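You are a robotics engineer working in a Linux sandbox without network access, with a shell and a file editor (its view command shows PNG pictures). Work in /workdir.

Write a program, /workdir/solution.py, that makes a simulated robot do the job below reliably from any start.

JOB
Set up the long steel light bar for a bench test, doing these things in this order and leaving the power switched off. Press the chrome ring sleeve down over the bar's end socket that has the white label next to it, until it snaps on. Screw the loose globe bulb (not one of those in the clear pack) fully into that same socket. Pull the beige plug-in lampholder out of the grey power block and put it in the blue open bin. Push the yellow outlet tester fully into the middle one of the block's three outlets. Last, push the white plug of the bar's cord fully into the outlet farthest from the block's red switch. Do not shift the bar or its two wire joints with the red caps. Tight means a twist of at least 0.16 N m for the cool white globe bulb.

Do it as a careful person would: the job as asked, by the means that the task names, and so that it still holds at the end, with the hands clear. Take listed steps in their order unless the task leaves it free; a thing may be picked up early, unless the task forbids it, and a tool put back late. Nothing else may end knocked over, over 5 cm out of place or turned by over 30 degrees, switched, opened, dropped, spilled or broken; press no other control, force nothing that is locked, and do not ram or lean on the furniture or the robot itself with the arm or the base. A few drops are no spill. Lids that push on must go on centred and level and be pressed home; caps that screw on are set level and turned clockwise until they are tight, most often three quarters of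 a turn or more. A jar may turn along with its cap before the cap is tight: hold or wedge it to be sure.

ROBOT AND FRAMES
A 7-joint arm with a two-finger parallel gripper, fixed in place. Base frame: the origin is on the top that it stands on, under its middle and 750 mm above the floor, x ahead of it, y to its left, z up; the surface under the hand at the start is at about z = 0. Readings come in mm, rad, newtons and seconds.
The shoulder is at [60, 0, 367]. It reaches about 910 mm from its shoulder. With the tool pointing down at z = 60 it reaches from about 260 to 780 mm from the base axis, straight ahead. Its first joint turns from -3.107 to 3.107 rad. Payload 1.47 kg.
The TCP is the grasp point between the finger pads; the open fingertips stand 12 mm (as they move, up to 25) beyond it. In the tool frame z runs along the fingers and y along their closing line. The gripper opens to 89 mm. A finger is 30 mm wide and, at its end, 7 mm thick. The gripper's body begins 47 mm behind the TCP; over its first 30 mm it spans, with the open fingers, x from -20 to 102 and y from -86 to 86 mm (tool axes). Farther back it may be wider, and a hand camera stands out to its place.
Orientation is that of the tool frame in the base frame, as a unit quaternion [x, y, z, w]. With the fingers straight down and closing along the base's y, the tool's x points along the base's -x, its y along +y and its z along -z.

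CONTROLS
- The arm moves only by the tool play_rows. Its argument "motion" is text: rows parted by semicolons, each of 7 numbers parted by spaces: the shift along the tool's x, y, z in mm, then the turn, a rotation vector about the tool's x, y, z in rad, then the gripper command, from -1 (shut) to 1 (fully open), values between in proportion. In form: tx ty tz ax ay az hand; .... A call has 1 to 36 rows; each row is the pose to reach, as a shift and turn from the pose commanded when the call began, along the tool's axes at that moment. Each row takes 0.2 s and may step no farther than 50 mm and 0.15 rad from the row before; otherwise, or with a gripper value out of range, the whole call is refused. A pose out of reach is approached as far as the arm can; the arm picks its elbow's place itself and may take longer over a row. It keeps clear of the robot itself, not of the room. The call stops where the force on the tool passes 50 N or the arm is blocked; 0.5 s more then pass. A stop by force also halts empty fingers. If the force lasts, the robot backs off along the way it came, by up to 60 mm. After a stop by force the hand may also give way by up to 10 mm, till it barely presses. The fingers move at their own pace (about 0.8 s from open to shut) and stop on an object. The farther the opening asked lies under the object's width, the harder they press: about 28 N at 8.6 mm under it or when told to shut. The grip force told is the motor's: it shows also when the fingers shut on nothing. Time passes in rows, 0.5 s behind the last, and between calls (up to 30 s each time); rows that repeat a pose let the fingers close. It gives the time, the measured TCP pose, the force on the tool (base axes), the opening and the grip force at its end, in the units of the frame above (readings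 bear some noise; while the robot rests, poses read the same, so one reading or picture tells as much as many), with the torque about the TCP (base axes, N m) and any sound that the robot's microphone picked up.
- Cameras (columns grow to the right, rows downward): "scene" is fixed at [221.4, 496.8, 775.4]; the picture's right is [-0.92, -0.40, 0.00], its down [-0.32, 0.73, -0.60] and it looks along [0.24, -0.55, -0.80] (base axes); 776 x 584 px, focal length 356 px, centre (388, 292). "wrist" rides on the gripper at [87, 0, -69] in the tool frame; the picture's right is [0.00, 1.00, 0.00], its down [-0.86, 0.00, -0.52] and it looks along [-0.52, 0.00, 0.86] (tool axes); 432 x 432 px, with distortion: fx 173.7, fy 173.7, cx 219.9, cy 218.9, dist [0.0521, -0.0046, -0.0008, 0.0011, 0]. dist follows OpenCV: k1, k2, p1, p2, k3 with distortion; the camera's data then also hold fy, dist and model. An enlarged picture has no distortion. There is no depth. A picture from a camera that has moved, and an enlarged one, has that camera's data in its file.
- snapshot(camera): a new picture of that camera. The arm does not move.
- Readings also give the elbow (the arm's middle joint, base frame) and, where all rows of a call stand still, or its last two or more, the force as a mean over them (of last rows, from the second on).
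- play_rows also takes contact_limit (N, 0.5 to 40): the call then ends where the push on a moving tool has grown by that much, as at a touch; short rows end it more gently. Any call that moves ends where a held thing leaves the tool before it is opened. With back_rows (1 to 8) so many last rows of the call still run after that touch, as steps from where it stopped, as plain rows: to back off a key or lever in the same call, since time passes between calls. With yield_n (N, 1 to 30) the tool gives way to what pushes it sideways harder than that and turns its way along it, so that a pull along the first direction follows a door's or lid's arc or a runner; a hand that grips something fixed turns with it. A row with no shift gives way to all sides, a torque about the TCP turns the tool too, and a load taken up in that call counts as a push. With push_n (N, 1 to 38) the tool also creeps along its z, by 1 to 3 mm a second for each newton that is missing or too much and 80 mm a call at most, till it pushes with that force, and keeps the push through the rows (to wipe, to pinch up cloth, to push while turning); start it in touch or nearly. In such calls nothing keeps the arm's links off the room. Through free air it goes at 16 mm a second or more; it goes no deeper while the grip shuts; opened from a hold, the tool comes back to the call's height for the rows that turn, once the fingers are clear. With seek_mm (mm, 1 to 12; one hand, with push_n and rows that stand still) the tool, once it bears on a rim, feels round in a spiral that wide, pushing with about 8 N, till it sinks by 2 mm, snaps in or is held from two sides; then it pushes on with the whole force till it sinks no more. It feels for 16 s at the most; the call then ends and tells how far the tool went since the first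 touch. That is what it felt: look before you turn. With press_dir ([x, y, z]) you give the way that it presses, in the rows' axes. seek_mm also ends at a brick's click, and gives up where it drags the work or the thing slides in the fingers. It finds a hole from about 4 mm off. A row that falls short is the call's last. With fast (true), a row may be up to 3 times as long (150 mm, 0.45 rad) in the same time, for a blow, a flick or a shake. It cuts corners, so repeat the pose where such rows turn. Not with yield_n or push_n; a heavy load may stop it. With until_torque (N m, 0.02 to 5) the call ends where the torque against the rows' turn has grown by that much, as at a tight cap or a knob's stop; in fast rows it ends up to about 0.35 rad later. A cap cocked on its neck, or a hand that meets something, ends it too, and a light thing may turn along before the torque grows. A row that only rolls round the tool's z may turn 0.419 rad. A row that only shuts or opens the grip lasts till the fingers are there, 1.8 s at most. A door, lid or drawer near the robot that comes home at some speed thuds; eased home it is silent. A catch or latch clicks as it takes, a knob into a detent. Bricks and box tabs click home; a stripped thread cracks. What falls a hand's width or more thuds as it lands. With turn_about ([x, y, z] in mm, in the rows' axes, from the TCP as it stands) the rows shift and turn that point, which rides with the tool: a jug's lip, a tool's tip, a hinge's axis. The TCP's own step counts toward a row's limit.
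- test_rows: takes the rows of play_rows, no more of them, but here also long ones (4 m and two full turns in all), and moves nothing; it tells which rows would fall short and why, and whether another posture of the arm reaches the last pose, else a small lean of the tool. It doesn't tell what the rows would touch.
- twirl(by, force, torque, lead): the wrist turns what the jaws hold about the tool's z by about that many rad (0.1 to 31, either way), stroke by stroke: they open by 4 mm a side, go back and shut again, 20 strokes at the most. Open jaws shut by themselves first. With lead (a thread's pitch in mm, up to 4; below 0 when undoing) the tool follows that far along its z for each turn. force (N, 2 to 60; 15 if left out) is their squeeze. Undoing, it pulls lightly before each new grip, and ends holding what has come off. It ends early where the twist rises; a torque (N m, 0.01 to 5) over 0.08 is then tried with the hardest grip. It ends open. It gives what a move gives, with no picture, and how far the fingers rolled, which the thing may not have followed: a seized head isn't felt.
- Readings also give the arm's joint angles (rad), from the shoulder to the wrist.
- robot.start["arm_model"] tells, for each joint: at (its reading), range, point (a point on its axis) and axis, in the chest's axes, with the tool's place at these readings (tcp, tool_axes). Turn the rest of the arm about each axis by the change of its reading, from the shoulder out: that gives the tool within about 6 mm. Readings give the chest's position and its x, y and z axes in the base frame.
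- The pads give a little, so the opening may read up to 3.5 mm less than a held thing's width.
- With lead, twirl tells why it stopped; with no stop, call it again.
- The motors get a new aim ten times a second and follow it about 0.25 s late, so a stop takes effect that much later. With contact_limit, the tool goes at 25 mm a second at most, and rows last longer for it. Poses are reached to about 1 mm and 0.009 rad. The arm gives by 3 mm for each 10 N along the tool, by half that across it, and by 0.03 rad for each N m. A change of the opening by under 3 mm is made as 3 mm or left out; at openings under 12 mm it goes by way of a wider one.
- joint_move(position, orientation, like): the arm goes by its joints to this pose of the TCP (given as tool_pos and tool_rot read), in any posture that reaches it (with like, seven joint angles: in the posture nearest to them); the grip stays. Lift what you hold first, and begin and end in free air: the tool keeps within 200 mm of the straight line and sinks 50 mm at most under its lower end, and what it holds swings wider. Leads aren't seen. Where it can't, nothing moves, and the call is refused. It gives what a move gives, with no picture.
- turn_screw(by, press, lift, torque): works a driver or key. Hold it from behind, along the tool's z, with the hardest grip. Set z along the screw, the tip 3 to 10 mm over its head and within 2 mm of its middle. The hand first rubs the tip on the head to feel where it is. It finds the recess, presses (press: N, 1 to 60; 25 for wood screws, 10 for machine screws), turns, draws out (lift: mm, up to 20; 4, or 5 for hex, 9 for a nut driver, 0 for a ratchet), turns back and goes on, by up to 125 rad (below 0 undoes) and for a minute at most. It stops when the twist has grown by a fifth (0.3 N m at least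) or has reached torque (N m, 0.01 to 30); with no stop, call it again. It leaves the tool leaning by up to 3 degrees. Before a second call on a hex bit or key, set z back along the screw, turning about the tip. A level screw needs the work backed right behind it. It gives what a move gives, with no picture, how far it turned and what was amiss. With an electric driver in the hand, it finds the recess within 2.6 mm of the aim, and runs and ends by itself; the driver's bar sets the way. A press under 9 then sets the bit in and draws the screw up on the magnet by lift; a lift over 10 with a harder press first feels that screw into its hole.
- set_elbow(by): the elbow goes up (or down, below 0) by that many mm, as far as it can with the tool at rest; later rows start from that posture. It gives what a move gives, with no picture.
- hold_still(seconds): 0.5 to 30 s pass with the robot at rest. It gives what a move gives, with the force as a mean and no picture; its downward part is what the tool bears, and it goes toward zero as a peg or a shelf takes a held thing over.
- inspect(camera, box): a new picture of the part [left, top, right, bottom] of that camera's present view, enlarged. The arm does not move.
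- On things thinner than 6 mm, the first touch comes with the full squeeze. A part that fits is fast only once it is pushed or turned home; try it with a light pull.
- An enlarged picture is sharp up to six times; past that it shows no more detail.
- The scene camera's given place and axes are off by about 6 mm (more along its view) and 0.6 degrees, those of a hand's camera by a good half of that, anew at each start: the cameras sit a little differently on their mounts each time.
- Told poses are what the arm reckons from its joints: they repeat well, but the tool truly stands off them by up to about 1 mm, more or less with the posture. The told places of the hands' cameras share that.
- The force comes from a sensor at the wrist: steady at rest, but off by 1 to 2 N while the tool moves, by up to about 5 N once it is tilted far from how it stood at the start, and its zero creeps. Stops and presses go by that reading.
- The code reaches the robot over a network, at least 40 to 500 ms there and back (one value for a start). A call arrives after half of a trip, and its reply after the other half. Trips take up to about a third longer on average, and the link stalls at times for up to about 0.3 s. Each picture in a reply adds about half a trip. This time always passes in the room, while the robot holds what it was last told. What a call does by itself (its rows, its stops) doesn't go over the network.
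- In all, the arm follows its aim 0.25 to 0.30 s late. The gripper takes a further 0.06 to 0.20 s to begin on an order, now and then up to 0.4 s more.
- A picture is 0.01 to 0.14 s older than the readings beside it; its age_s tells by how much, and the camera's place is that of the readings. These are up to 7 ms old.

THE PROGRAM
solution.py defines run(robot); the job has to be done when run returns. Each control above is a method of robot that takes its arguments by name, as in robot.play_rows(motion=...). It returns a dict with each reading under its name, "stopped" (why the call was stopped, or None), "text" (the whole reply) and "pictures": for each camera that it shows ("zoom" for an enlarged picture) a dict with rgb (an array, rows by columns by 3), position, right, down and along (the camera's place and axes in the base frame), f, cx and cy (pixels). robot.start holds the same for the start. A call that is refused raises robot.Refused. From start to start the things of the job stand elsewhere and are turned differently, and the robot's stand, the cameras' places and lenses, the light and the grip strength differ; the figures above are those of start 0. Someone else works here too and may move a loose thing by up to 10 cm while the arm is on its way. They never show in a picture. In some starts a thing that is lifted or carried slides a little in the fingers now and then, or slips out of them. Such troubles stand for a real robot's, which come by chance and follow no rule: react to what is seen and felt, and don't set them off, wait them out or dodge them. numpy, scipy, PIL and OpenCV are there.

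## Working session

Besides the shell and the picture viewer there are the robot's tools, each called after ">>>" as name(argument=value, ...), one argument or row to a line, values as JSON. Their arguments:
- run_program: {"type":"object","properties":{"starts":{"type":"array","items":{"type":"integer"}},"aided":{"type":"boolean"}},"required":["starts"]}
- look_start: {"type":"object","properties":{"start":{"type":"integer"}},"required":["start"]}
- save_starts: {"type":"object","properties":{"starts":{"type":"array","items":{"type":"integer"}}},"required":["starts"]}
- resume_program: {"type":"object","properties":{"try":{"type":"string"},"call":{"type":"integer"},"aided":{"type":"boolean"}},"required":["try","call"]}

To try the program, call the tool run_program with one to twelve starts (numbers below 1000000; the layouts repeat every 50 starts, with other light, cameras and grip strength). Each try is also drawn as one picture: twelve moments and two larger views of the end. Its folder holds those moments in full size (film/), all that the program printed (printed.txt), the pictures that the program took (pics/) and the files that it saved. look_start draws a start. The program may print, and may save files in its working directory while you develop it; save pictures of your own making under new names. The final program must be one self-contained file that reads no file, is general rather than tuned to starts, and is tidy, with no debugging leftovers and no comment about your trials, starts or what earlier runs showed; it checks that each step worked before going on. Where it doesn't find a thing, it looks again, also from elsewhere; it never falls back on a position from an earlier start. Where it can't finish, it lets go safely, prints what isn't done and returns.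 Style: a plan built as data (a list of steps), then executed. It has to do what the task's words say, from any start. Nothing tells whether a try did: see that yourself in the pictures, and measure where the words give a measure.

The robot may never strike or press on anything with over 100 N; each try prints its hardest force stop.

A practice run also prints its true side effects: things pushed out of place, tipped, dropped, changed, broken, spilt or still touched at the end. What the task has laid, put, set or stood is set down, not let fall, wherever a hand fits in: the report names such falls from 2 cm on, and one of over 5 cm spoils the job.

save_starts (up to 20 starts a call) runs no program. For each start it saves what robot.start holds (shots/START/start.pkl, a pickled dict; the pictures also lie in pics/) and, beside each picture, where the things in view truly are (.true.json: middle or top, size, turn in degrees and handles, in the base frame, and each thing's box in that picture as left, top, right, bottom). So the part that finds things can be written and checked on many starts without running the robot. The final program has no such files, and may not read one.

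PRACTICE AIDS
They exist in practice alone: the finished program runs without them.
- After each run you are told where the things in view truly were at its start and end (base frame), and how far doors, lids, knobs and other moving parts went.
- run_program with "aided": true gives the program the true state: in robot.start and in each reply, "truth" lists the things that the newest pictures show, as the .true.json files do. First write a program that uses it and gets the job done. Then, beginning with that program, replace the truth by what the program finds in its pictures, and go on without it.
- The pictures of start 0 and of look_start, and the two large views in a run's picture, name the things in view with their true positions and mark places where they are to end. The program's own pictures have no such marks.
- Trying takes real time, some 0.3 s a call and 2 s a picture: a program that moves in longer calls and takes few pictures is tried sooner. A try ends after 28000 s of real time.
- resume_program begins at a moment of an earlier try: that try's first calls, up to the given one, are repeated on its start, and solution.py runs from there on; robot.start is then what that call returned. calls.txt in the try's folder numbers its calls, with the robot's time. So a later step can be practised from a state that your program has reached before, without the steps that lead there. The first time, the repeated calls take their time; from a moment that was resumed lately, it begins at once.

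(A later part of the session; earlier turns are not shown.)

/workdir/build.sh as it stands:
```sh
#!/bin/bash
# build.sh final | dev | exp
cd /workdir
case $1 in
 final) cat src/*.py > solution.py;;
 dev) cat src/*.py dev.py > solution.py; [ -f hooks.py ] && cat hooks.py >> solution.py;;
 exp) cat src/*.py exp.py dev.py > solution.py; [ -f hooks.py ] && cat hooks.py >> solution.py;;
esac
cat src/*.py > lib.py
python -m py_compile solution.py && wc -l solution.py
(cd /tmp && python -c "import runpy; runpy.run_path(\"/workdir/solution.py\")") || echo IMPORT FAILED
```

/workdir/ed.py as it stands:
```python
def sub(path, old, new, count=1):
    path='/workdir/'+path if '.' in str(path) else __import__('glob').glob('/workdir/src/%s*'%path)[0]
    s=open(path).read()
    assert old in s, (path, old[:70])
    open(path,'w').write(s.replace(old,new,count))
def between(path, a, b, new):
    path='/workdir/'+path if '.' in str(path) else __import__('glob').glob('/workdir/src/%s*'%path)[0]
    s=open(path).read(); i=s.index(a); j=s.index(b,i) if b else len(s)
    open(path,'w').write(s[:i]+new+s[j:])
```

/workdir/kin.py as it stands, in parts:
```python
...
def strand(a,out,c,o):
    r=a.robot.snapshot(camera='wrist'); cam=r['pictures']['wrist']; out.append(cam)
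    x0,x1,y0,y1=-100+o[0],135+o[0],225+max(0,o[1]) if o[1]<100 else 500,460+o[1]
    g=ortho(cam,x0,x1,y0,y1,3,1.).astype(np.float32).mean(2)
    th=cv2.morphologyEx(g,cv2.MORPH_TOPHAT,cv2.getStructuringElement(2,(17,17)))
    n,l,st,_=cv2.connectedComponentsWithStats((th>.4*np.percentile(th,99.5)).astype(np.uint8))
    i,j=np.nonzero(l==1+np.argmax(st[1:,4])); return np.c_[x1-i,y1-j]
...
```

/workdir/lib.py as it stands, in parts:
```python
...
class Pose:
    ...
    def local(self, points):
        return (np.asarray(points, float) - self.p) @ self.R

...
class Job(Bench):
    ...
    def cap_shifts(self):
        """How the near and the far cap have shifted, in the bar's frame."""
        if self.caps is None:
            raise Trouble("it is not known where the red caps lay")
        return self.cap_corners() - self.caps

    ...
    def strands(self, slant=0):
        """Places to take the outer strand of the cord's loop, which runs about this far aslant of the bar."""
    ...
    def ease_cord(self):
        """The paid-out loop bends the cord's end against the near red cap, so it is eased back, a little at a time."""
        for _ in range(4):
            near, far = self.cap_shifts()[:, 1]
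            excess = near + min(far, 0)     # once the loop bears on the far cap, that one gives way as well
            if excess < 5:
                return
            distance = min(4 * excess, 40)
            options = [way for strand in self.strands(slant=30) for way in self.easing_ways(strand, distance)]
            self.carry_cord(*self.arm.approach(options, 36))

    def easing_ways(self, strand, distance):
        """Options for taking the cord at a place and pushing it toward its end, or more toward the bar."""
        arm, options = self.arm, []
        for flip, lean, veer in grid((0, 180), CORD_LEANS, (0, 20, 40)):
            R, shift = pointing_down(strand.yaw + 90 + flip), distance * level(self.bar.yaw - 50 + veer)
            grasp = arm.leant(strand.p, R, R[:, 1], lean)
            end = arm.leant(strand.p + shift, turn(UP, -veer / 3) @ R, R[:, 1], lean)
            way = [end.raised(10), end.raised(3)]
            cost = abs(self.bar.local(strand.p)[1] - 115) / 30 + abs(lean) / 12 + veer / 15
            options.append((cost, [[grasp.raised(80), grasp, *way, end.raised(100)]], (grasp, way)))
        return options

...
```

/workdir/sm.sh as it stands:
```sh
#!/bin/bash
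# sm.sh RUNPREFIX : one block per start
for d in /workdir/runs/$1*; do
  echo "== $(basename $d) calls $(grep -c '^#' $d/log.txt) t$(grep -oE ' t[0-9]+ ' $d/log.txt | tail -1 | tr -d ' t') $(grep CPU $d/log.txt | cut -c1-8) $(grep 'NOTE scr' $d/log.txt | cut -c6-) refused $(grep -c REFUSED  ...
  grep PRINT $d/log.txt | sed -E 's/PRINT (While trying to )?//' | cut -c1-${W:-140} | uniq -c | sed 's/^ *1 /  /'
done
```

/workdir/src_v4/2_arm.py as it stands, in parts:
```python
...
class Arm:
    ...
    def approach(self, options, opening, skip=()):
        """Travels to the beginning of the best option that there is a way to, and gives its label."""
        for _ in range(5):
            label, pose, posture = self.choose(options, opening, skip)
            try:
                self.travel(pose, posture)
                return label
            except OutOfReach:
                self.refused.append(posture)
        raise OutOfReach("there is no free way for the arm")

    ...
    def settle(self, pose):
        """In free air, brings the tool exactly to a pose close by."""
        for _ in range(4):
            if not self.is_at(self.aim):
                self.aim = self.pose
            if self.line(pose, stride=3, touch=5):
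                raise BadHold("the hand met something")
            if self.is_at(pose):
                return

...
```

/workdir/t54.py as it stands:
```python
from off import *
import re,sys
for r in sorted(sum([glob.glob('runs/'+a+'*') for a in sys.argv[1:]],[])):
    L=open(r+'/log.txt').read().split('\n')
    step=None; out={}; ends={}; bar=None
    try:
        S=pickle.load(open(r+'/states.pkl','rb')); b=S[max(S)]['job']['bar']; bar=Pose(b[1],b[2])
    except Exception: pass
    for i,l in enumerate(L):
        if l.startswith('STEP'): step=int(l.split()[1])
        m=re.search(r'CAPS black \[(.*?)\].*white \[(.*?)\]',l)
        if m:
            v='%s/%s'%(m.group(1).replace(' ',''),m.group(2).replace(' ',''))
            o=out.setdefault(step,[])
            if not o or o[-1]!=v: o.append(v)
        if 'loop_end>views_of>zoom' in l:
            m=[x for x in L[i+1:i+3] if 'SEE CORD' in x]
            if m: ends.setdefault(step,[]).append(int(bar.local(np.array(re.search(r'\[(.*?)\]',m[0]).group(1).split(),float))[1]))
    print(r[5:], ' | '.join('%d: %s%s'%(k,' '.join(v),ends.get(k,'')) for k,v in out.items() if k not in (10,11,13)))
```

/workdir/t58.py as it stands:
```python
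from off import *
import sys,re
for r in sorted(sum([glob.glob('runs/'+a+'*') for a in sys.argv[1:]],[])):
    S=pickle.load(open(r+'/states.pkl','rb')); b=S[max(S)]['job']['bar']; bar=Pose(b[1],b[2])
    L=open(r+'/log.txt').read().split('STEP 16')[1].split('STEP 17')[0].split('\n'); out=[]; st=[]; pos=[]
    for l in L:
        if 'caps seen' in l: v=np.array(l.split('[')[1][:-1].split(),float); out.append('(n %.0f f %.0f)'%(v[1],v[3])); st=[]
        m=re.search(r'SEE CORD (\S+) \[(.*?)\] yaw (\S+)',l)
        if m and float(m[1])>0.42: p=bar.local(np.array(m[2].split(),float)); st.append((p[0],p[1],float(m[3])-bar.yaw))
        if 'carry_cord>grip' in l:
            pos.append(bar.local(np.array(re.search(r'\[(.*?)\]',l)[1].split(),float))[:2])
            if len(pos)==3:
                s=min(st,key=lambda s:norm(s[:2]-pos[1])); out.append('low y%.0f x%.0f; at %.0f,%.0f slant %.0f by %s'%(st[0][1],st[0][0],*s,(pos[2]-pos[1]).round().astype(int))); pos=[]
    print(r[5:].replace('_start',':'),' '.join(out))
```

View /workdir/v/s.png

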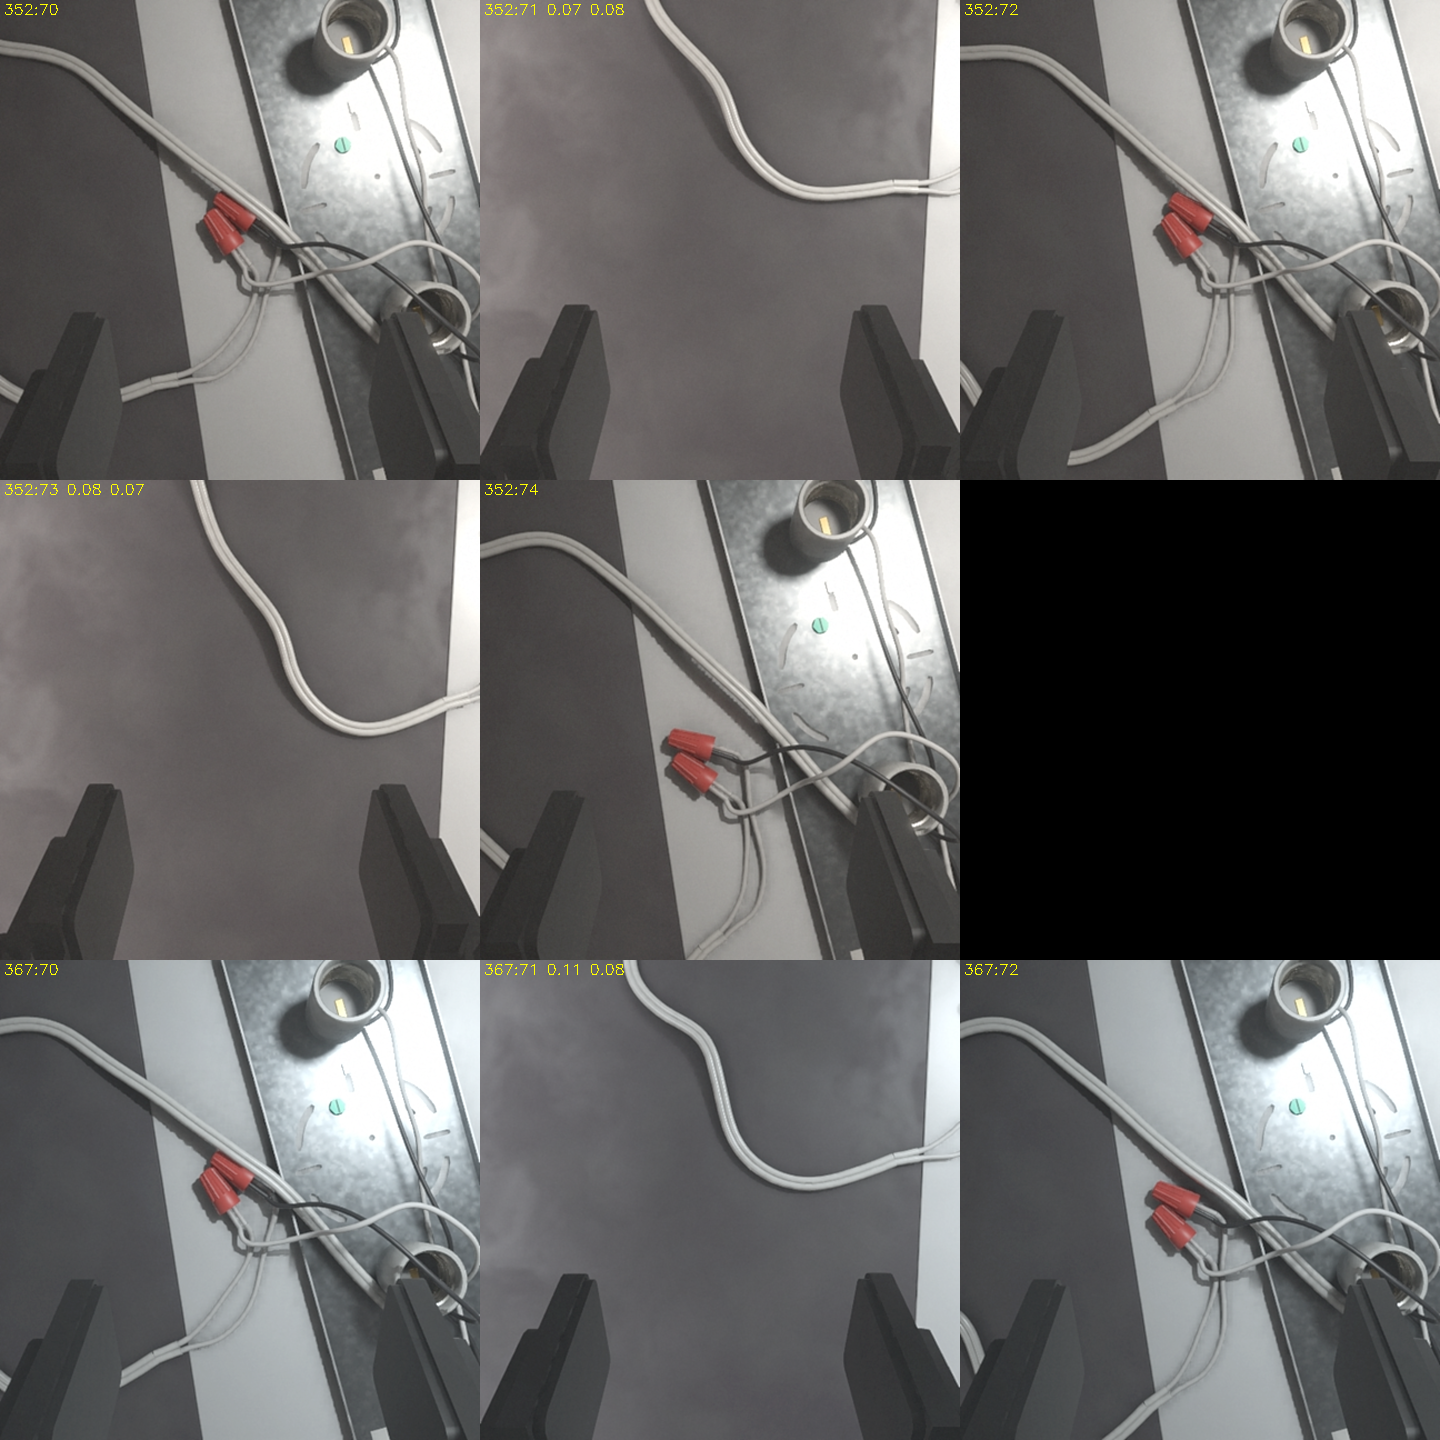

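```bash
cd /workdir && python - <<'E'
from ed import *
sub(6,'''        for _ in range(4):
            near, far = self.cap_shifts()[:, 1]''','''        for _ in range(5):
            near, far = self.cap_shifts()[:, 1]''')
sub(6,'''            distance = min(4 * excess, 40)
            options = [way for strand in self.strands(slant=30) for way in self.easing_ways(strand, distance)]
''','''            strands = self.strands(slant=30)[2:]        # close to its end, the cord would drag the caps along
            options = [way for strand in strands for way in self.easing_ways(strand, min(4 * excess, 35))]
''')
sub(6,"cost = abs(self.bar.local(strand.p)[1] - 115) / 30","cost = abs(self.bar.local(strand.p)[1] - 165) / 30")
E
rm -f hooks.py; ./build.sh dev; grep -n "def choose" -A32 src/2_arm.py
```

```text
2136 solution.py
190:    def choose(self, options, opening, skip=(), good=0.5):
191-        """Picks among (penalty, paths, label); gives the label, its very first pose and the posture there.
192-
193-        Every path of an option has to be within reach. A cost within `good` of
194-        the best that could still come ends the search.
195-        """
196-        best = np.inf, None
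197-        for penalty, paths, label in sorted(options, key=lambda option: option[0]):
198-            if penalty + good >= best[0]:
199-                break
200-            total, postures = penalty, []
201-            for path in paths:
202-                cost, q = self.rate(path, opening, skip)
203-                total += cost / len(paths)
204-                postures.append(q)
205-                if total >= best[0]:
206-                    break
207-            else:
208-                best = total, label, paths[0][0], postures[0]
209-        if best[1] is None:
210-            raise OutOfReach("there is no way to reach it")
211-        return best[1:]
212-
213-    def leant(self, tips, R, axis=None, wanted=0):
214-        """The tool with its fingertips at a point, leant about an axis as wanted, or as the arm's reach calls for."""
215-        axis = np.cross(UP, tips - self.kin.shoulder) if axis is None else axis
216-        for lean in sorted(range(-60, 61, 3), key=lambda lean: abs(lean - wanted)):
217-            tool = Pose(tips, turn(axis, lean) @ R).backed(tip_length(18)).raised(15 * abs(level(lean)[1]))
218-            if 290 < norm(tool.backed(WRIST_LENGTH).p - self.kin.shoulder) < 680:
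219-                break
220-        return tool
221-
222-    def travel_gap(self, q):
```

>>> run_program(
  starts=[352,367,404,412,402,417,419,426],
  aided=true,
)

```text
start 352: the program ran to its end; ended at 929 s after 591 calls; force stops 0; side effects: none; picture: runs/098_start352/film.png
truly, at the start (base frame, mm): fourth lampholder middle [279.0, 603.0, 17.0], turned to 0.0 degrees (shut -2.0, open 2.0); plug-in lampholder middle [240.0, 105.0, 53.0], turned -90.0 degrees; parts bin top [423.0, 158.0, 4.0], turned 178.0 degrees; outlet tester middle [329.0, 309.0, 14.0], turned -107.0 degrees; middle bench outlet middle [240.0, 155.0, 31.0], turned -90.0 degrees; extension cord plug middle [71.0, 720.0, 8.0], turned -91.0 degrees; left bench outlet middle [240.0, 205.0, 31.0], turned -90.0 degrees; battery cap middle [325.0, 223.0, 10.0], turned 99.0 degrees; voltage pen middle [335.0, 150.0, 9.0], turned 99.0 degrees; test button middle [250.0, 66.0, 42.0], slid to -0.0 (shut 0.0, open 3.0); reset button middle [230.0, 66.0, 42.0], slid to -0.0 (shut 0.0, open 3.0); parts bin middle [423.0, 158.0, 38.0], turned 178.0 degrees; power block switch middle [240.0, 8.0, 44.0], turned to -12.0 degrees (shut -12.0, open 12.0); cool white globe bulb middle [440.0, 450.0, 50.0], turned -90.0 degrees; dimmer knob middle [240.0, -63.0, 47.0], turned to 135.0 degrees (shut -135.0, open 135.0); cross screwdriver middle [345.0, -75.0, 15.0], turned -84.0 degrees
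truly, at the end (base frame, mm): plug-in lampholder middle [409.0, 159.0, 22.0], turned -121.0 degrees; parts bin top [423.0, 158.0, 4.0], turned 178.0 degrees; outlet tester middle [236.0, 155.0, 59.0], turned -90.0 degrees; middle bench outlet middle [240.0, 155.0, 31.0], turned -90.0 degrees; extension cord plug middle [239.0, 205.0, 49.0], turned -90.0 degrees; left bench outlet middle [240.0, 205.0, 31.0], turned -90.0 degrees; power block switch middle [240.0, 8.0, 44.0], turned to -12.0 degrees (shut -12.0, open 12.0); cross screwdriver middle [345.0, -75.0, 15.0], turned -84.0 degrees; dimmer knob middle [240.0, -63.0, 47.0], turned to 135.0 degrees (shut -135.0, open 135.0); test button middle [250.0, 66.0, 42.0], slid to -0.0 (shut 0.0, open 3.0); reset button middle [230.0, 66.0, 42.0], slid to -0.0 (shut 0.0, open 3.0); parts bin middle [423.0, 158.0, 38.0], turned 178.0 degrees; voltage pen middle [335.0, 150.0, 9.0], turned 99.0 degrees; cardboard bulb tray middle [605.0, -65.0, 14.0], turned -90.0 degrees; insulating tape middle [250.0, -172.0, 10.0], turned -90.0 degrees; battery cap middle [325.0, 223.0, 10.0], turned 99.0 degrees
truly, parts that move: fourth lampholder turns from -2 (shut) to 2 (open) degrees: 0 at the start, -0.1 to 0 on the way, -0.1 at the end; test button slides from 0 (shut) to 3 (open) mm: -0 at the start, -0 to -0 on the way, -0 at the end; reset button slides from 0 (shut) to 3 (open) mm: -0 at the start, -0 to -0 on the way, -0 at the end; power block switch turns from -12 (shut) to 12 (open) degrees: -12 at the start, -12 to -12 on the way, -12 at the end; dimmer knob turns from -135 (shut) to 135 (open) degrees: 135 at the start, 135 to 135 on the way, 135 at the end; voltage pen button slides from 0 (shut) to 2 (open) mm: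 -0 at the start, -0 to -0 on the way, -0 at the end; third lampholder turns from -2 (shut) to 2 (open) degrees: 0 at the start, 0 to 0 on the way, 0 at the end
The job is done.

start 367: the program ran to its end; ended at 878 s after 533 calls; force stops 0; side effects: none; picture: runs/098_start367/film.png
truly, at the start (base frame, mm): fourth lampholder middle [279.0, 603.0, 17.0], turned to 0.0 degrees (shut -2.0, open 2.0); plug-in lampholder middle [240.0, 105.0, 53.0], turned -90.0 degrees; parts bin top [480.0, -33.0, 4.0], turned -180.0 degrees; outlet tester middle [328.0, 309.0, 14.0], turned -107.0 degrees; middle bench outlet middle [240.0, 155.0, 31.0], turned -90.0 degrees; extension cord plug middle [71.0, 720.0, 8.0], turned -91.0 degrees; left bench outlet middle [240.0, 205.0, 31.0], turned -90.0 degrees; extension cord middle [169.0, 652.0, 5.0]
truly, at the end (base frame, mm): plug-in lampholder middle [481.0, 16.0, 21.0], turned 68.0 degrees; parts bin top [480.0, -33.0, 4.0], turned -180.0 degrees; outlet tester middle [236.0, 155.0, 59.0], turned -90.0 degrees; middle bench outlet middle [240.0, 155.0, 31.0], turned -90.0 degrees; extension cord plug middle [240.0, 205.0, 49.0], turned -91.0 degrees; left bench outlet middle [240.0, 205.0, 31.0], turned -90.0 degrees; parts bin middle [480.0, -33.0, 38.0], turned -180.0 degrees; power block switch middle [240.0, 8.0, 44.0], turned to -12.0 degrees (shut -12.0, open 12.0); cross screwdriver middle [345.0, -75.0, 15.0], turned -84.0 degrees; test button middle [250.0, 66.0, 42.0], slid to -0.0 (shut 0.0, open 3.0); dimmer knob middle [240.0, -63.0, 47.0], turned to 135.0 degrees (shut -135.0, open 135.0); reset button middle [230.0, 66.0, 42.0], slid to -0.0 (shut 0.0, open 3.0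); voltage pen middle [335.0, 150.0, 9.0], turned 99.0 degrees; cardboard bulb tray middle [605.0, -65.0, 14.0], turned -90.0 degrees; glass cleaner trigger middle [564.0, -324.0, 275.0], turned to -0.0 degrees (shut 0.0, open 20.0); insulating tape middle [250.0, -172.0, 10.0], turned -90.0 degrees
truly, parts that move: fourth lampholder turns from -2 (shut) to 2 (open) degrees: 0 at the start, 0 to 0.7 on the way, 0.5 at the end; third lampholder turns from -2 (shut) to 2 (open) degrees: 0 at the start, 0 to 0 on the way, 0 at the end; reset button slides from 0 (shut) to 3 (open) mm: -0 at the start, -0 to -0 on the way, -0 at the end; power block switch turns from -12 (shut) to 12 (open) degrees: -12 at the start, -12 to -12 on the way, -12 at the end; dimmer knob turns from -135 (shut) to 135 (open) degrees: 135 at the start, 135 to 135 on the way, 135 at the end; test button slides from 0 (shut) to 3 (open) mm: -0 at the start, -0 to -0 on the way, -0 at the end; glass cleaner trigger turns from 0 (shut) to 20 (open) degrees: -0 at the start, -0 to -0 on the way, -0 at the end; voltage pen button slides from 0 (shut) to 2 (open) mm: -0 at the start, -0 to -0 on the way, -0 at the end
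The job is done.

start 404: the program ran to its end; ended at 798 s after 565 calls; force stops 2, the hardest at 64 N; side effects: none; picture: runs/098_start404/film.png
truly, at the start (base frame, mm): fourth lampholder middle [279.0, 603.0, 17.0], turned to 0.0 degrees (shut -2.0, open 2.0); plug-in lampholder middle [240.0, 105.0, 53.0], turned -90.0 degrees; parts bin top [461.0, -30.0, 4.0], turned -8.0 degrees; outlet tester middle [329.0, 309.0, 14.0], turned -107.0 degrees; middle bench outlet middle [240.0, 155.0, 31.0], turned -90.0 degrees; extension cord plug middle [71.0, 720.0, 8.0], turned -91.0 degrees; left bench outlet middle [240.0, 205.0, 31.0], turned -90.0 degrees; battery cap middle [325.0, 223.0, 10.0], turned 99.0 degrees; voltage pen middle [335.0, 150.0, 9.0], turned 99.0 degrees; reset button middle [230.0, 66.0, 42.0], slid to -0.0 (shut 0.0, open 3.0); cool white globe bulb middle [440.0, 450.0, 50.0], turned -90.0 degrees; power block switch middle [240.0, 8.0, 44.0], turned to -12.0 degrees (shut -12.0, open 12.0); parts dish middle [590.0, 195.0, 21.0], turned -90.0 degrees; dimmer knob middle [240.0, -63.0, 47.0], turned to 135.0 degrees (shut -135.0, open 135.0); mounting crossbar middle [375.0, 609.0, 1.0], turned -111.0 degrees; parts bin middle [461.0, -30.0, 38.0], turned -8.0 degrees
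truly, at the end (base frame, mm): fourth lampholder middle [282.0, 604.0, 17.0], turned to -0.1 degrees (shut -2.0, open 2.0); plug-in lampholder middle [450.0, -19.0, 21.0], turned -128.0 degrees; parts bin top [461.0, -30.0, 4.0], turned -8.0 degrees; outlet tester middle [237.0, 155.0, 60.0], turned -90.0 degrees; middle bench outlet middle [240.0, 155.0, 31.0], turned -90.0 degrees; extension cord plug middle [240.0, 205.0, 49.0], turned -91.0 degrees; left bench outlet middle [240.0, 205.0, 31.0], turned -90.0 degrees; parts bin middle [461.0, -30.0, 38.0], turned -8.0 degrees; power block switch middle [240.0, 8.0, 44.0], turned to -12.0 degrees (shut -12.0, open 12.0); cross screwdriver middle [345.0, -75.0, 15.0], turned -84.0 degrees; test button middle [250.0, 66.0, 42.0], slid to -0.0 (shut 0.0, open 3.0); dimmer knob middle [240.0, -63.0, 47.0], turned to 135.0 degrees (shut -135.0, open 135.0); reset button middle [230.0, 66.0, 42.0], slid to -0.0 (shut 0.0, open 3.0); voltage pen middle [335.0, 150.0, 9.0], turned 99.0 degrees; cardboard bulb tray middle [605.0, -65.0, 14.0], turned -90.0 degrees; glass cleaner trigger middle [564.0, -324.0, 275.0], turned to -0.0 degrees (shut 0.0, open 20.0)
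truly, parts that move: fourth lampholder turns from -2 (shut) to 2 (open) degrees: 0 at the start, -0.1 to 0 on the way, -0.1 at the end; reset button slides from 0 (shut) to 3 (open) mm: -0 at the start, -0 to -0 on the way, -0 at the end; power block switch turns from -12 (shut) to 12 (open) degrees: -12 at the start, -12 to -12 on the way, -12 at the end; dimmer knob turns from -135 (shut) to 135 (open) degrees: 135 at the start, 135 to 135 on the way, 135 at the end; test button slides from 0 (shut) to 3 (open) mm: -0 at the start, -0 to -0 on the way, -0 at the end; glass cleaner trigger turns from 0 (shut) to 20 (open) degrees: -0 at the start, -0 to -0 on the way, -0 at the end; voltage pen button slides from 0 (shut) to 2 (open) mm: -0 at the start, -0 to -0 on the way, -0 at the end; third lampholder turns from -2 (shut) to 2 (open) degrees: 0 at the start, 0 to 0 on the way, 0 at the end
Looking again: the tester is no longer where it was.
While trying to push the tester into the middle outlet: the tester did not snap in.
While trying to push the tester into the middle outlet: the tester did not snap in.
The job is done.

start 412: the program ran to its end; ended at 763 s after 500 calls; force stops 0; side effects: none; picture: runs/098_start412/film.png
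truly, at the start (base frame, mm): fourth lampholder middle [279.0, 603.0, 17.0], turned to 0.0 degrees (shut -2.0, open 2.0); plug-in lampholder middle [240.0, 105.0, 53.0], turned -90.0 degrees; parts bin top [439.0, 210.0, 4.0], turned -178.0 degrees; outlet tester middle [328.0, 309.0, 14.0], turned -107.0 degrees; middle bench outlet middle [240.0, 155.0, 31.0], turned -90.0 degrees; extension cord plug middle [71.0, 720.0, 8.0], turned -91.0 degrees; left bench outlet middle [240.0, 205.0, 31.0], turned -90.0 degrees; parts bin middle [439.0, 210.0, 38.0], turned -178.0 degrees; cool white globe bulb middle [440.0, 450.0, 50.0], turned -90.0 degrees; battery cap middle [325.0, 223.0, 10.0], turned 99.0 degrees; voltage pen button middle [338.0, 136.0, 20.0], slid to -0.0 (shut 0.0, open 2.0); voltage pen middle [335.0, 150.0, 9.0], turned 99.0 degrees; parts dish middle [590.0, 195.0, 21.0], turned -90.0 degrees; test button middle [250.0, 66.0, 42.0], slid to -0.0 (shut 0.0, open 3.0); mounting crossbar middle [375.0, 609.0, 1.0], turned -111.0 degrees; power block switch middle [240.0, 8.0, 44.0], turned to -12.0 degrees (shut -12.0, open 12.0)
truly, at the end (base frame, mm): plug-in lampholder middle [440.0, 259.0, 21.0], turned 68.0 degrees; parts bin top [439.0, 210.0, 4.0], turned -178.0 degrees; outlet tester middle [236.0, 155.0, 59.0], turned -90.0 degrees; middle bench outlet middle [240.0, 155.0, 31.0], turned -90.0 degrees; extension cord plug middle [239.0, 205.0, 49.0], turned -91.0 degrees; left bench outlet middle [240.0, 205.0, 31.0], turned -90.0 degrees; power block switch middle [240.0, 8.0, 44.0], turned to -12.0 degrees (shut -12.0, open 12.0); cross screwdriver middle [345.0, -75.0, 15.0], turned -84.0 degrees; test button middle [250.0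, 66.0, 42.0], slid to -0.0 (shut 0.0, open 3.0); dimmer knob middle [240.0, -63.0, 47.0], turned to 135.0 degrees (shut -135.0, open 135.0); reset button middle [230.0, 66.0, 42.0], slid to -0.0 (shut 0.0, open 3.0); voltage pen middle [335.0, 150.0, 9.0], turned 99.0 degrees; parts bin middle [439.0, 210.0, 38.0], turned -178.0 degrees; cardboard bulb tray middle [605.0, -65.0, 14.0], turned -90.0 degrees; glass cleaner trigger middle [564.0, -324.0, 275.0], turned to -0.0 degrees (shut 0.0, open 20.0); insulating tape middle [250.0, -172.0, 10.0], turned -90.0 degrees
truly, parts that move: fourth lampholder turns from -2 (shut) to 2 (open) degrees: 0 at the start, -0.1 to 0.1 on the way, -0.1 at the end; voltage pen button slides from 0 (shut) to 2 (open) mm: -0 at the start, -0 to -0 on the way, -0 at the end; test button slides from 0 (shut) to 3 (open) mm: -0 at the start, -0 to -0 on the way, -0 at the end; power block switch turns from -12 (shut) to 12 (open) degrees: -12 at the start, -12 to -12 on the way, -12 at the end; dimmer knob turns from -135 (shut) to 135 (open) degrees: 135 at the start, 135 to 135 on the way, 135 at the end; reset button slides from 0 (shut) to 3 (open) mm: -0 at the start, -0 to -0 on the way, -0 at the end; glass cleaner trigger turns from 0 (shut) to 20 (open) degrees: -0 at the start, -0 to -0 on the way, -0 at the end; third lampholder turns from -2 (shut) to 2 (open) degrees: 0 at the start, 0 to 0 on the way, 0 at the end
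The job is done.

start 402: the program ran to its end; ended at 784 s after 533 calls; force stops 1, the hardest at 50 N; side effects: none; picture: runs/098_start402/film.png
truly, at the start (base frame, mm): fourth lampholder middle [279.0, 603.0, 17.0], turned to 0.0 degrees (shut -2.0, open 2.0); plug-in lampholder middle [240.0, 105.0, 53.0], turned -90.0 degrees; parts bin top [423.0, 158.0, 4.0], turned 178.0 degrees; outlet tester middle [329.0, 309.0, 14.0], turned -107.0 degrees; middle bench outlet middle [240.0, 155.0, 31.0], turned -90.0 degrees; extension cord plug middle [71.0, 720.0, 8.0], turned -91.0 degrees; left bench outlet middle [240.0, 205.0, 31.0], turned -90.0 degrees; battery cap middle [325.0, 223.0, 10.0], turned 99.0 degrees; cool white globe bulb middle [440.0, 450.0, 50.0], turned -90.0 degrees; voltage pen middle [335.0, 150.0, 9.0], turned 99.0 degrees; extension cord middle [169.0, 652.0, 5.0]; reset button middle [230.0, 66.0, 42.0], slid to -0.0 (shut 0.0, open 3.0); mounting crossbar middle [375.0, 609.0, 1.0], turned -111.0 degrees; parts bin middle [423.0, 158.0, 38.0], turned 178.0 degrees; split cord end middle [188.0, 688.0, 2.0], turned -90.0 degrees
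truly, at the end (base frame, mm): plug-in lampholder middle [409.0, 164.0, 22.0], turned -110.0 degrees; parts bin top [423.0, 158.0, 4.0], turned 178.0 degrees; outlet tester middle [236.0, 155.0, 59.0], turned -90.0 degrees; middle bench outlet middle [240.0, 155.0, 31.0], turned -90.0 degrees; extension cord plug middle [239.0, 205.0, 49.0], turned -90.0 degrees; left bench outlet middle [240.0, 205.0, 31.0], turned -90.0 degrees; power block switch middle [240.0, 8.0, 44.0], turned to -12.0 degrees (shut -12.0, open 12.0); cross screwdriver middle [345.0, -75.0, 15.0], turned -84.0 degrees; dimmer knob middle [240.0, -63.0, 47.0], turned to 135.0 degrees (shut -135.0, open 135.0); test button middle [250.0, 66.0, 42.0], slid to -0.0 (shut 0.0, open 3.0); reset button middle [230.0, 66.0, 42.0], slid to -0.0 (shut 0.0, open 3.0); parts bin middle [423.0, 158.0, 38.0], turned 178.0 degrees; voltage pen middle [335.0, 150.0, 9.0], turned 99.0 degrees; cardboard bulb tray middle [605.0, -65.0, 14.0], turned -90.0 degrees; insulating tape middle [250.0, -172.0, 10.0], turned -90.0 degrees; battery cap middle [325.0, 223.0, 10.0], turned 99.0 degrees
truly, parts that move: fourth lampholder turns from -2 (shut) to 2 (open) degrees: 0 at the start, -0.1 to 0.1 on the way, -0.1 at the end; reset button slides from 0 (shut) to 3 (open) mm: -0 at the start, -0 to -0 on the way, -0 at the end; power block switch turns from -12 (shut) to 12 (open) degrees: -12 at the start, -12 to -12 on the way, -12 at the end; dimmer knob turns from -135 (shut) to 135 (open) degrees: 135 at the start, 135 to 135 on the way, 135 at the end; test button slides from 0 (shut) to 3 (open) mm: -0 at the start, -0 to -0 on the way, -0 at the end; voltage pen button slides from 0 (shut) to 2 (open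) mm: -0 at the start, -0 to -0 on the way, -0 at the end; third lampholder turns from -2 (shut) to 2 (open) degrees: 0 at the start, 0 to 0 on the way, 0 at the end
The job is done.

start 417: the program ran to its end; ended at 1014 s after 605 calls; force stops 2, the hardest at 68 N; side effects: none; picture: runs/098_start417/film.png
truly, at the start (base frame, mm): fourth lampholder middle [279.0, 603.0, 17.0], turned to 0.0 degrees (shut -2.0, open 2.0); plug-in lampholder middle [240.0, 105.0, 53.0], turned -90.0 degrees; parts bin top [480.0, -33.0, 4.0], turned -180.0 degrees; outlet tester middle [328.0, 309.0, 14.0], turned -107.0 degrees; middle bench outlet middle [240.0, 155.0, 31.0], turned -90.0 degrees; extension cord plug middle [71.0, 720.0, 8.0], turned -91.0 degrees; left bench outlet middle [240.0, 205.0, 31.0], turned -90.0 degrees; test button middle [250.0, 66.0, 42.0], slid to -0.0 (shut 0.0, open 3.0); power block switch middle [240.0, 8.0, 44.0], turned to -12.0 degrees (shut -12.0, open 12.0); parts bin middle [480.0, -33.0, 38.0], turned -180.0 degrees; reset button middle [230.0, 66.0, 42.0], slid to -0.0 (shut 0.0, open 3.0); dimmer knob middle [240.0, -63.0, 47.0], turned to 135.0 degrees (shut -135.0, open 135.0); cross screwdriver middle [345.0, -75.0, 15.0], turned -84.0 degrees; voltage pen middle [335.0, 150.0, 9.0], turned 99.0 degrees; glass cleaner trigger middle [564.0, -324.0, 275.0], turned to -0.0 degrees (shut 0.0, open 20.0); battery cap middle [325.0, 223.0, 10.0], turned 99.0 degrees
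truly, at the end (base frame, mm): fourth lampholder middle [279.0, 606.0, 17.0], turned to -0.1 degrees (shut -2.0, open 2.0); plug-in lampholder middle [465.0, -31.0, 22.0], turned -133.0 degrees; parts bin top [480.0, -33.0, 4.0], turned -180.0 degrees; outlet tester middle [237.0, 155.0, 59.0], turned -90.0 degrees; middle bench outlet middle [240.0, 155.0, 31.0], turned -90.0 degrees; extension cord plug middle [240.0, 205.0, 49.0], turned -90.0 degrees; left bench outlet middle [240.0, 205.0, 31.0], turned -90.0 degrees; parts bin middle [480.0, -33.0, 38.0], turned -180.0 degrees; power block switch middle [240.0, 8.0, 44.0], turned to -12.0 degrees (shut -12.0, open 12.0); cross screwdriver middle [345.0, -75.0, 15.0], turned -84.0 degrees; dimmer knob middle [240.0, -63.0, 47.0], turned to 135.0 degrees (shut -135.0, open 135.0); test button middle [250.0, 66.0, 42.0], slid to -0.0 (shut 0.0, open 3.0); reset button middle [230.0, 66.0, 42.0], slid to -0.0 (shut 0.0, open 3.0); voltage pen middle [335.0, 150.0, 9.0], turned 99.0 degrees; cardboard bulb tray middle [605.0, -65.0, 14.0], turned -90.0 degrees; glass cleaner trigger middle [564.0, -324.0, 275.0], turned to -0.0 degrees (shut 0.0, open 20.0)
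truly, parts that move: fourth lampholder turns from -2 (shut) to 2 (open) degrees: 0 at the start, -0.1 to 0.2 on the way, -0.1 at the end; test button slides from 0 (shut) to 3 (open) mm: -0 at the start, -0 to -0 on the way, -0 at the end; power block switch turns from -12 (shut) to 12 (open) degrees: -12 at the start, -12 to -12 on the way, -12 at the end; reset button slides from 0 (shut) to 3 (open) mm: -0 at the start, -0 to -0 on the way, -0 at the end; dimmer knob turns from -135 (shut) to 135 (open) degrees: 135 at the start, 135 to 135 on the way, 135 at the end; glass cleaner trigger turns from 0 (shut) to 20 (open) degrees: -0 at the start, -0 to -0 on the way, -0 at the end; voltage pen button slides from 0 (shut) to 2 (open) mm: -0 at the start, -0 to -0 on the way, -0 at the end; third lampholder turns from -2 (shut) to 2 (open) degrees: 0 at the start, 0 to 0 on the way, 0 at the end
While trying to push the tester into the middle outlet: the tester did not snap in.
While trying to push the tester into the middle outlet: the tester did not snap in.
The job is done.

start 419: the program ran to its end; ended at 1054 s after 633 calls; force stops 0; side effects: none; picture: runs/098_start419/film.png
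truly, at the start (base frame, mm): fourth lampholder middle [279.0, 203.0, 17.0], turned to 0.0 degrees (shut -2.0, open 2.0); plug-in lampholder middle [240.0, -295.0, 53.0], turned -90.0 degrees; parts bin top [444.0, -350.0, 4.0], turned 3.0 degrees; outlet tester middle [328.0, -91.0, 14.0], turned -107.0 degrees; middle bench outlet middle [240.0, -245.0, 31.0], turned -90.0 degrees; extension cord plug middle [71.0, 320.0, 8.0], turned -91.0 degrees; left bench outlet middle [240.0, -195.0, 31.0], turned -90.0 degrees; cool white globe bulb middle [440.0, 50.0, 50.0], turned -90.0 degrees; battery cap middle [324.0, -177.0, 10.0], turned 99.0 degrees; parts dish middle [590.0, -205.0, 21.0], turned -90.0 degrees; voltage pen button middle [338.0, -264.0, 20.0], slid to -0.0 (shut 0.0, open 2.0); voltage pen middle [335.0, -250.0, 9.0], turned 99.0 degrees; parts bin middle [444.0, -350.0, 38.0], turned 3.0 degrees
truly, at the end (base frame, mm): plug-in lampholder middle [445.0, -342.0, 33.0], turned -27.0 degrees; parts bin top [444.0, -350.0, 4.0], turned 3.0 degrees; outlet tester middle [236.0, -245.0, 59.0], turned -90.0 degrees; middle bench outlet middle [240.0, -245.0, 31.0], turned -90.0 degrees; extension cord plug middle [239.0, -195.0, 49.0], turned -91.0 degrees; left bench outlet middle [240.0, -195.0, 31.0], turned -90.0 degrees; cool white globe bulb middle [279.0, 207.0, 66.0], turned -83.0 degrees; battery cap middle [324.0, -177.0, 10.0], turned 99.0 degrees; chrome socket sleeve middle [279.0, 207.0, 33.0], turned -90.0 degrees; mounting crossbar middle [375.0, 209.0, 1.0], turned -111.0 degrees; voltage pen middle [335.0, -250.0, 9.0], turned 99.0 degrees; insulation offcut middle [580.0, -190.0, 16.0], turned 108.0 degrees; insulation offcut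 middle [572.0, -220.0, 16.0], turned 108.0 degrees; insulation offcut middle [606.0, -188.0, 16.0], turned 108.0 degrees; parts dish middle [590.0, -205.0, 21.0], turned -90.0 degrees; insulation offcut middle [602.0, -215.0, 16.0], turned 108.0 degrees
truly, parts that move: fourth lampholder turns from -2 (shut) to 2 (open) degrees: 0 at the start, -0.2 to 0 on the way, -0.2 at the end; voltage pen button slides from 0 (shut) to 2 (open) mm: -0 at the start, -0 to -0 on the way, -0 at the end; power block switch turns from -12 (shut) to 12 (open) degrees: -12 at the start, -12 to -12 on the way, -12 at the end; dimmer knob turns from -135 (shut) to 135 (open) degrees: 135 at the start, 135 to 135 on the way, 135 at the end; test button slides from 0 (shut) to 3 (open) mm: -0 at the start, -0 to -0 on the way, -0 at the end; reset button slides from 0 (shut) to 3 (open) mm: -0 at the start, -0 to -0 on the way, -0 at the end; third lampholder turns from -2 (shut) to 2 (open) degrees: 0 at the start, 0 to 0 on the way, 0 at the end; second lampholder turns from -2 (shut) to 2 (open) degrees: -0 at the start, -0 to -0 on the way, -0 at the end
While trying to push the tester into the middle outlet: the tester slipped out of the fingers.
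The job is done.

start 426: the program ran to its end; ended at 1070 s after 674 calls; force stops 1, the hardest at 50 N; side effects: none; picture: runs/098_start426/film.png
truly, at the start (base frame, mm): fourth lampholder middle [229.0, 203.0, 17.0], turned to 0.0 degrees (shut -2.0, open 2.0); plug-in lampholder middle [190.0, -295.0, 53.0], turned -90.0 degrees; parts bin top [433.0, -462.0, 4.0], turned -175.0 degrees; outlet tester middle [278.0, -91.0, 14.0], turned -107.0 degrees; middle bench outlet middle [190.0, -245.0, 31.0], turned -90.0 degrees; extension cord plug middle [21.0, 320.0, 8.0], turned -91.0 degrees; left bench outlet middle [190.0, -195.0, 31.0], turned -90.0 degrees; voltage pen button middle [288.0, -264.0, 20.0], slid to -0.0 (shut 0.0, open 2.0); test button middle [200.0, -334.0, 42.0], slid to -0.0 (shut 0.0, open 3.0); reset button middle [180.0, -334.0, 42.0], slid to -0.0 (shut 0.0, open 3.0); power block switch middle [190.0, -392.0, 44.0], turned to -12.0 degrees (shut -12.0, open 12.0); voltage pen middle [285.0, -250.0, 9.0], turned 99.0 degrees; cross screwdriver middle [295.0, -475.0, 15.0], turned -84.0 degrees; dimmer knob middle [190.0, -463.0, 47.0], turned to 135.0 degrees (shut -135.0, open 135.0); parts bin middle [433.0, -462.0, 38.0], turned -175.0 degrees; battery cap middle [274.0, -177.0, 10.0], turned 99.0 degrees
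truly, at the end (base frame, mm): plug-in lampholder middle [436.0, -464.0, 33.0], turned -21.0 degrees; parts bin top [433.0, -462.0, 4.0], turned -175.0 degrees; outlet tester middle [186.0, -245.0, 59.0], turned -90.0 degrees; middle bench outlet middle [190.0, -245.0, 31.0], turned -90.0 degrees; extension cord plug middle [189.0, -195.0, 49.0], turned -90.0 degrees; left bench outlet middle [190.0, -195.0, 31.0], turned -90.0 degrees; cool white globe bulb middle [229.0, 208.0, 66.0], turned -81.0 degrees; battery cap middle [274.0, -177.0, 10.0], turned 99.0 degrees; mounting crossbar middle [325.0, 209.0, 1.0], turned -111.0 degrees; chrome socket sleeve middle [229.0, 208.0, 33.0], turned -102.0 degrees; insulation offcut middle [556.0, -188.0, 16.0], turned 108.0 degrees; parts dish middle [540.0, -205.0, 21.0], turned -90.0 degrees; voltage pen middle [285.0, -250.0, 9.0], turned 99.0 degrees; packed mirror middle [573.0, 357.0, 280.0], turned -90.0 degrees
truly, parts that move: fourth lampholder turns from -2 (shut) to 2 (open) degrees: 0 at the start, -0.1 to 0 on the way, -0.1 at the end; voltage pen button slides from 0 (shut) to 2 (open) mm: -0 at the start, -0 to -0 on the way, -0 at the end; test button slides from 0 (shut) to 3 (open) mm: -0 at the start, -0 to -0 on the way, -0 at the end; reset button slides from 0 (shut) to 3 (open) mm: -0 at the start, -0 to -0 on the way, -0 at the end; power block switch turns from -12 (shut) to 12 (open) degrees: -12 at the start, -12 to -12 on the way, -12 at the end; dimmer knob turns from -135 (shut) to 135 (open) degrees: 135 at the start, 135 to 135 on the way, 135 at the end; third lampholder turns from -2 (shut) to 2 (open) degrees: 0 at the start, 0 to 0 on the way, 0 at the end; desk lamp shade turns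 from 0 (shut) to 30 (open) degrees: -0 at the start, -0 to -0 on the way, -0 at the end
While trying to press the sleeve onto the labelled socket: the sleeve did not snap on.
While trying to push the tester into the middle outlet: the tester slipped out of the fingers.
The job is done.
```

```bash
cd /workdir; python t58.py 098; python t54.py 098 | cut -c1-260; ./sm.sh 098
```

```text
098:352 (n 11 f -1) low y140 x-181; at -240,190 slant 14 by [ 23 -25] (n 9 f -1) low y140 x-218; at -234,190 slant 25 by [ 18 -20] (n 8 f -2) low y115 x-205; at -222,165 slant 24 by [ 15 -15] (n 7 f -3)
098:367 (n 9 f -2) low y65 x-183; at -285,165 slant 7 by [ 19 -22] (n 7 f -2) low y65 x-208; at -264,165 slant -16 by [ 14 -14] (n 5 f -2)
098:402 (n 10 f -3) low y90 x-212; at -250,115 slant 62 by [ 14 -18] (n 8 f -4)
098:404 (n 7 f -5)
098:412 (n 8 f -3)
098:417 (n 8 f -4)
098:419 (n 13 f 2) low y115 x-202; at -248,165 slant 52 by [ 22 -28] (n 12 f 1) low y90 x-184; at -259,165 slant 44 by [ 23 -27] (n 8 f 1) low y65 x-165; at -248,140 slant 47 by [ 21 -26] (n 4 f 1)
098:426 (n 9 f -2) low y90 x-199; at -285,140 slant 54 by [ 17 -20] (n 6 f -4)
098_start352 9: 1,1/0,0 | 12: 1,5/2,5 2,6/2,5 2,6/2,7[232, 306, 350] | 14: 1,3/2,7 1,3/2,9 0,1/2,13 0,3/2,15[231, 327, 359, 355] | 16: -1,-3/-1,11 -3,-3/-1,9 -3,-3/0,8 -3,-3/0,7 | 17: -3,-3/0,7
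098_start367 9: 1,1/0,0 | 12: 2,5/2,4[230, 311, 362] | 14: 2,5/2,4 2,4/3,8 2,2/4,12[243, 341, 380] | 16: 1,-2/2,9 0,-2/0,7 0,-2/1,5 | 17: 0,-2/1,5
098_start402 9: 1,1/0,0 | 12: 2,5/3,5 2,5/2,6[232, 306, 351] | 14: 2,5/2,6 2,4/3,10 3,3/4,14[236, 337, 375] | 16: 1,-1/2,11 1,-1/1,9 | 17: 1,-1/1,9
098_start404 9: 1,1/0,0 | 12: 3,6/4,5 4,7/4,6[234, 319, 367] | 14: 4,7/4,6 3,5/5,11 4,2/5,13[253, 356, 371] | 16: 0,-5/1,7 | 17: 0,-5/1,7
098_start412 9: 1,1/0,0 | 12: 1,4/2,4 2,6/2,5[230, 316, 370] | 14: 2,6/2,5 2,6/3,9 2,4/4,14[267, 347, 374] | 16: 0,-3/0,8 | 17: 0,-3/0,8
098_start417 9: 0,1/0,1 | 12: 1,5/1,4 1,7/1,5[230, 311, 356] | 14: 1,7/1,5 1,6/2,9 1,2/2,14 0,3/1,16[236, 327, 361, 352] | 16: -4,-5/-3,9 | 17: -4,-5/-3,9
098_start419 9: 0,1/0,0 | 12: 0,3/2,3[225, 317, 359] | 14: 0,3/2,3 0,3/2,8 1,2/3,13[246, 320, 410] | 16: 1,2/3,14 1,2/2,13 0,2/3,9 0,2/2,5 | 17: 0,2/2,5
098_start426 9: 0,1/0,1 | 16: -1,-1/1,10 -2,-3/-1,7 | 17: -2,-3/-1,7
== 098_start352 calls 591 t929 CPU 82.4 screwed 11.1 refused 0 | black [-3, -3] white [0, 7]
  The job is done.
== 098_start367 calls 533 t877 CPU 68.6 screwed 11.2 refused 0 | black [0, -2] white [1, 5]
  The job is done.
== 098_start402 calls 533 t784 CPU 79.4 screwed 11.1 refused 0 | black [1, -1] white [1, 9]
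  The job is done.
== 098_start404 calls 565 t798 CPU 89.1 screwed 11.1 refused 0 | black [0, -5] white [1, 7]
  Looking again: the tester is no longer where it was.
      2 push the tester into the middle outlet: the tester did not snap in.
  The job is done.
== 098_start412 calls 500 t763 CPU 78.5 screwed 11.1 refused 0 | black [0, -3] white [0, 8]
  The job is done.
== 098_start417 calls 605 t1014 CPU 87.8 screwed 11.2 refused 1 | black [-4, -5] white [-3, 9]
      2 push the tester into the middle outlet: the tester did not snap in.
  The job is done.
== 098_start419 calls 633 t1054 CPU 128. screwed 11.9 refused 1 | black [0, 2] white [2, 5]
  push the tester into the middle outlet: the tester slipped out of the fingers.
  The job is done.
== 098_start426 calls 674 t1070 CPU 140. screwed 12.3 refused 0 | black [-2, -3] white [-1, 7]
  press the sleeve onto the labelled socket: the sleeve did not snap on.
  push the tester into the middle outlet: the tester slipped out of the fingers.
  The job is done.
```

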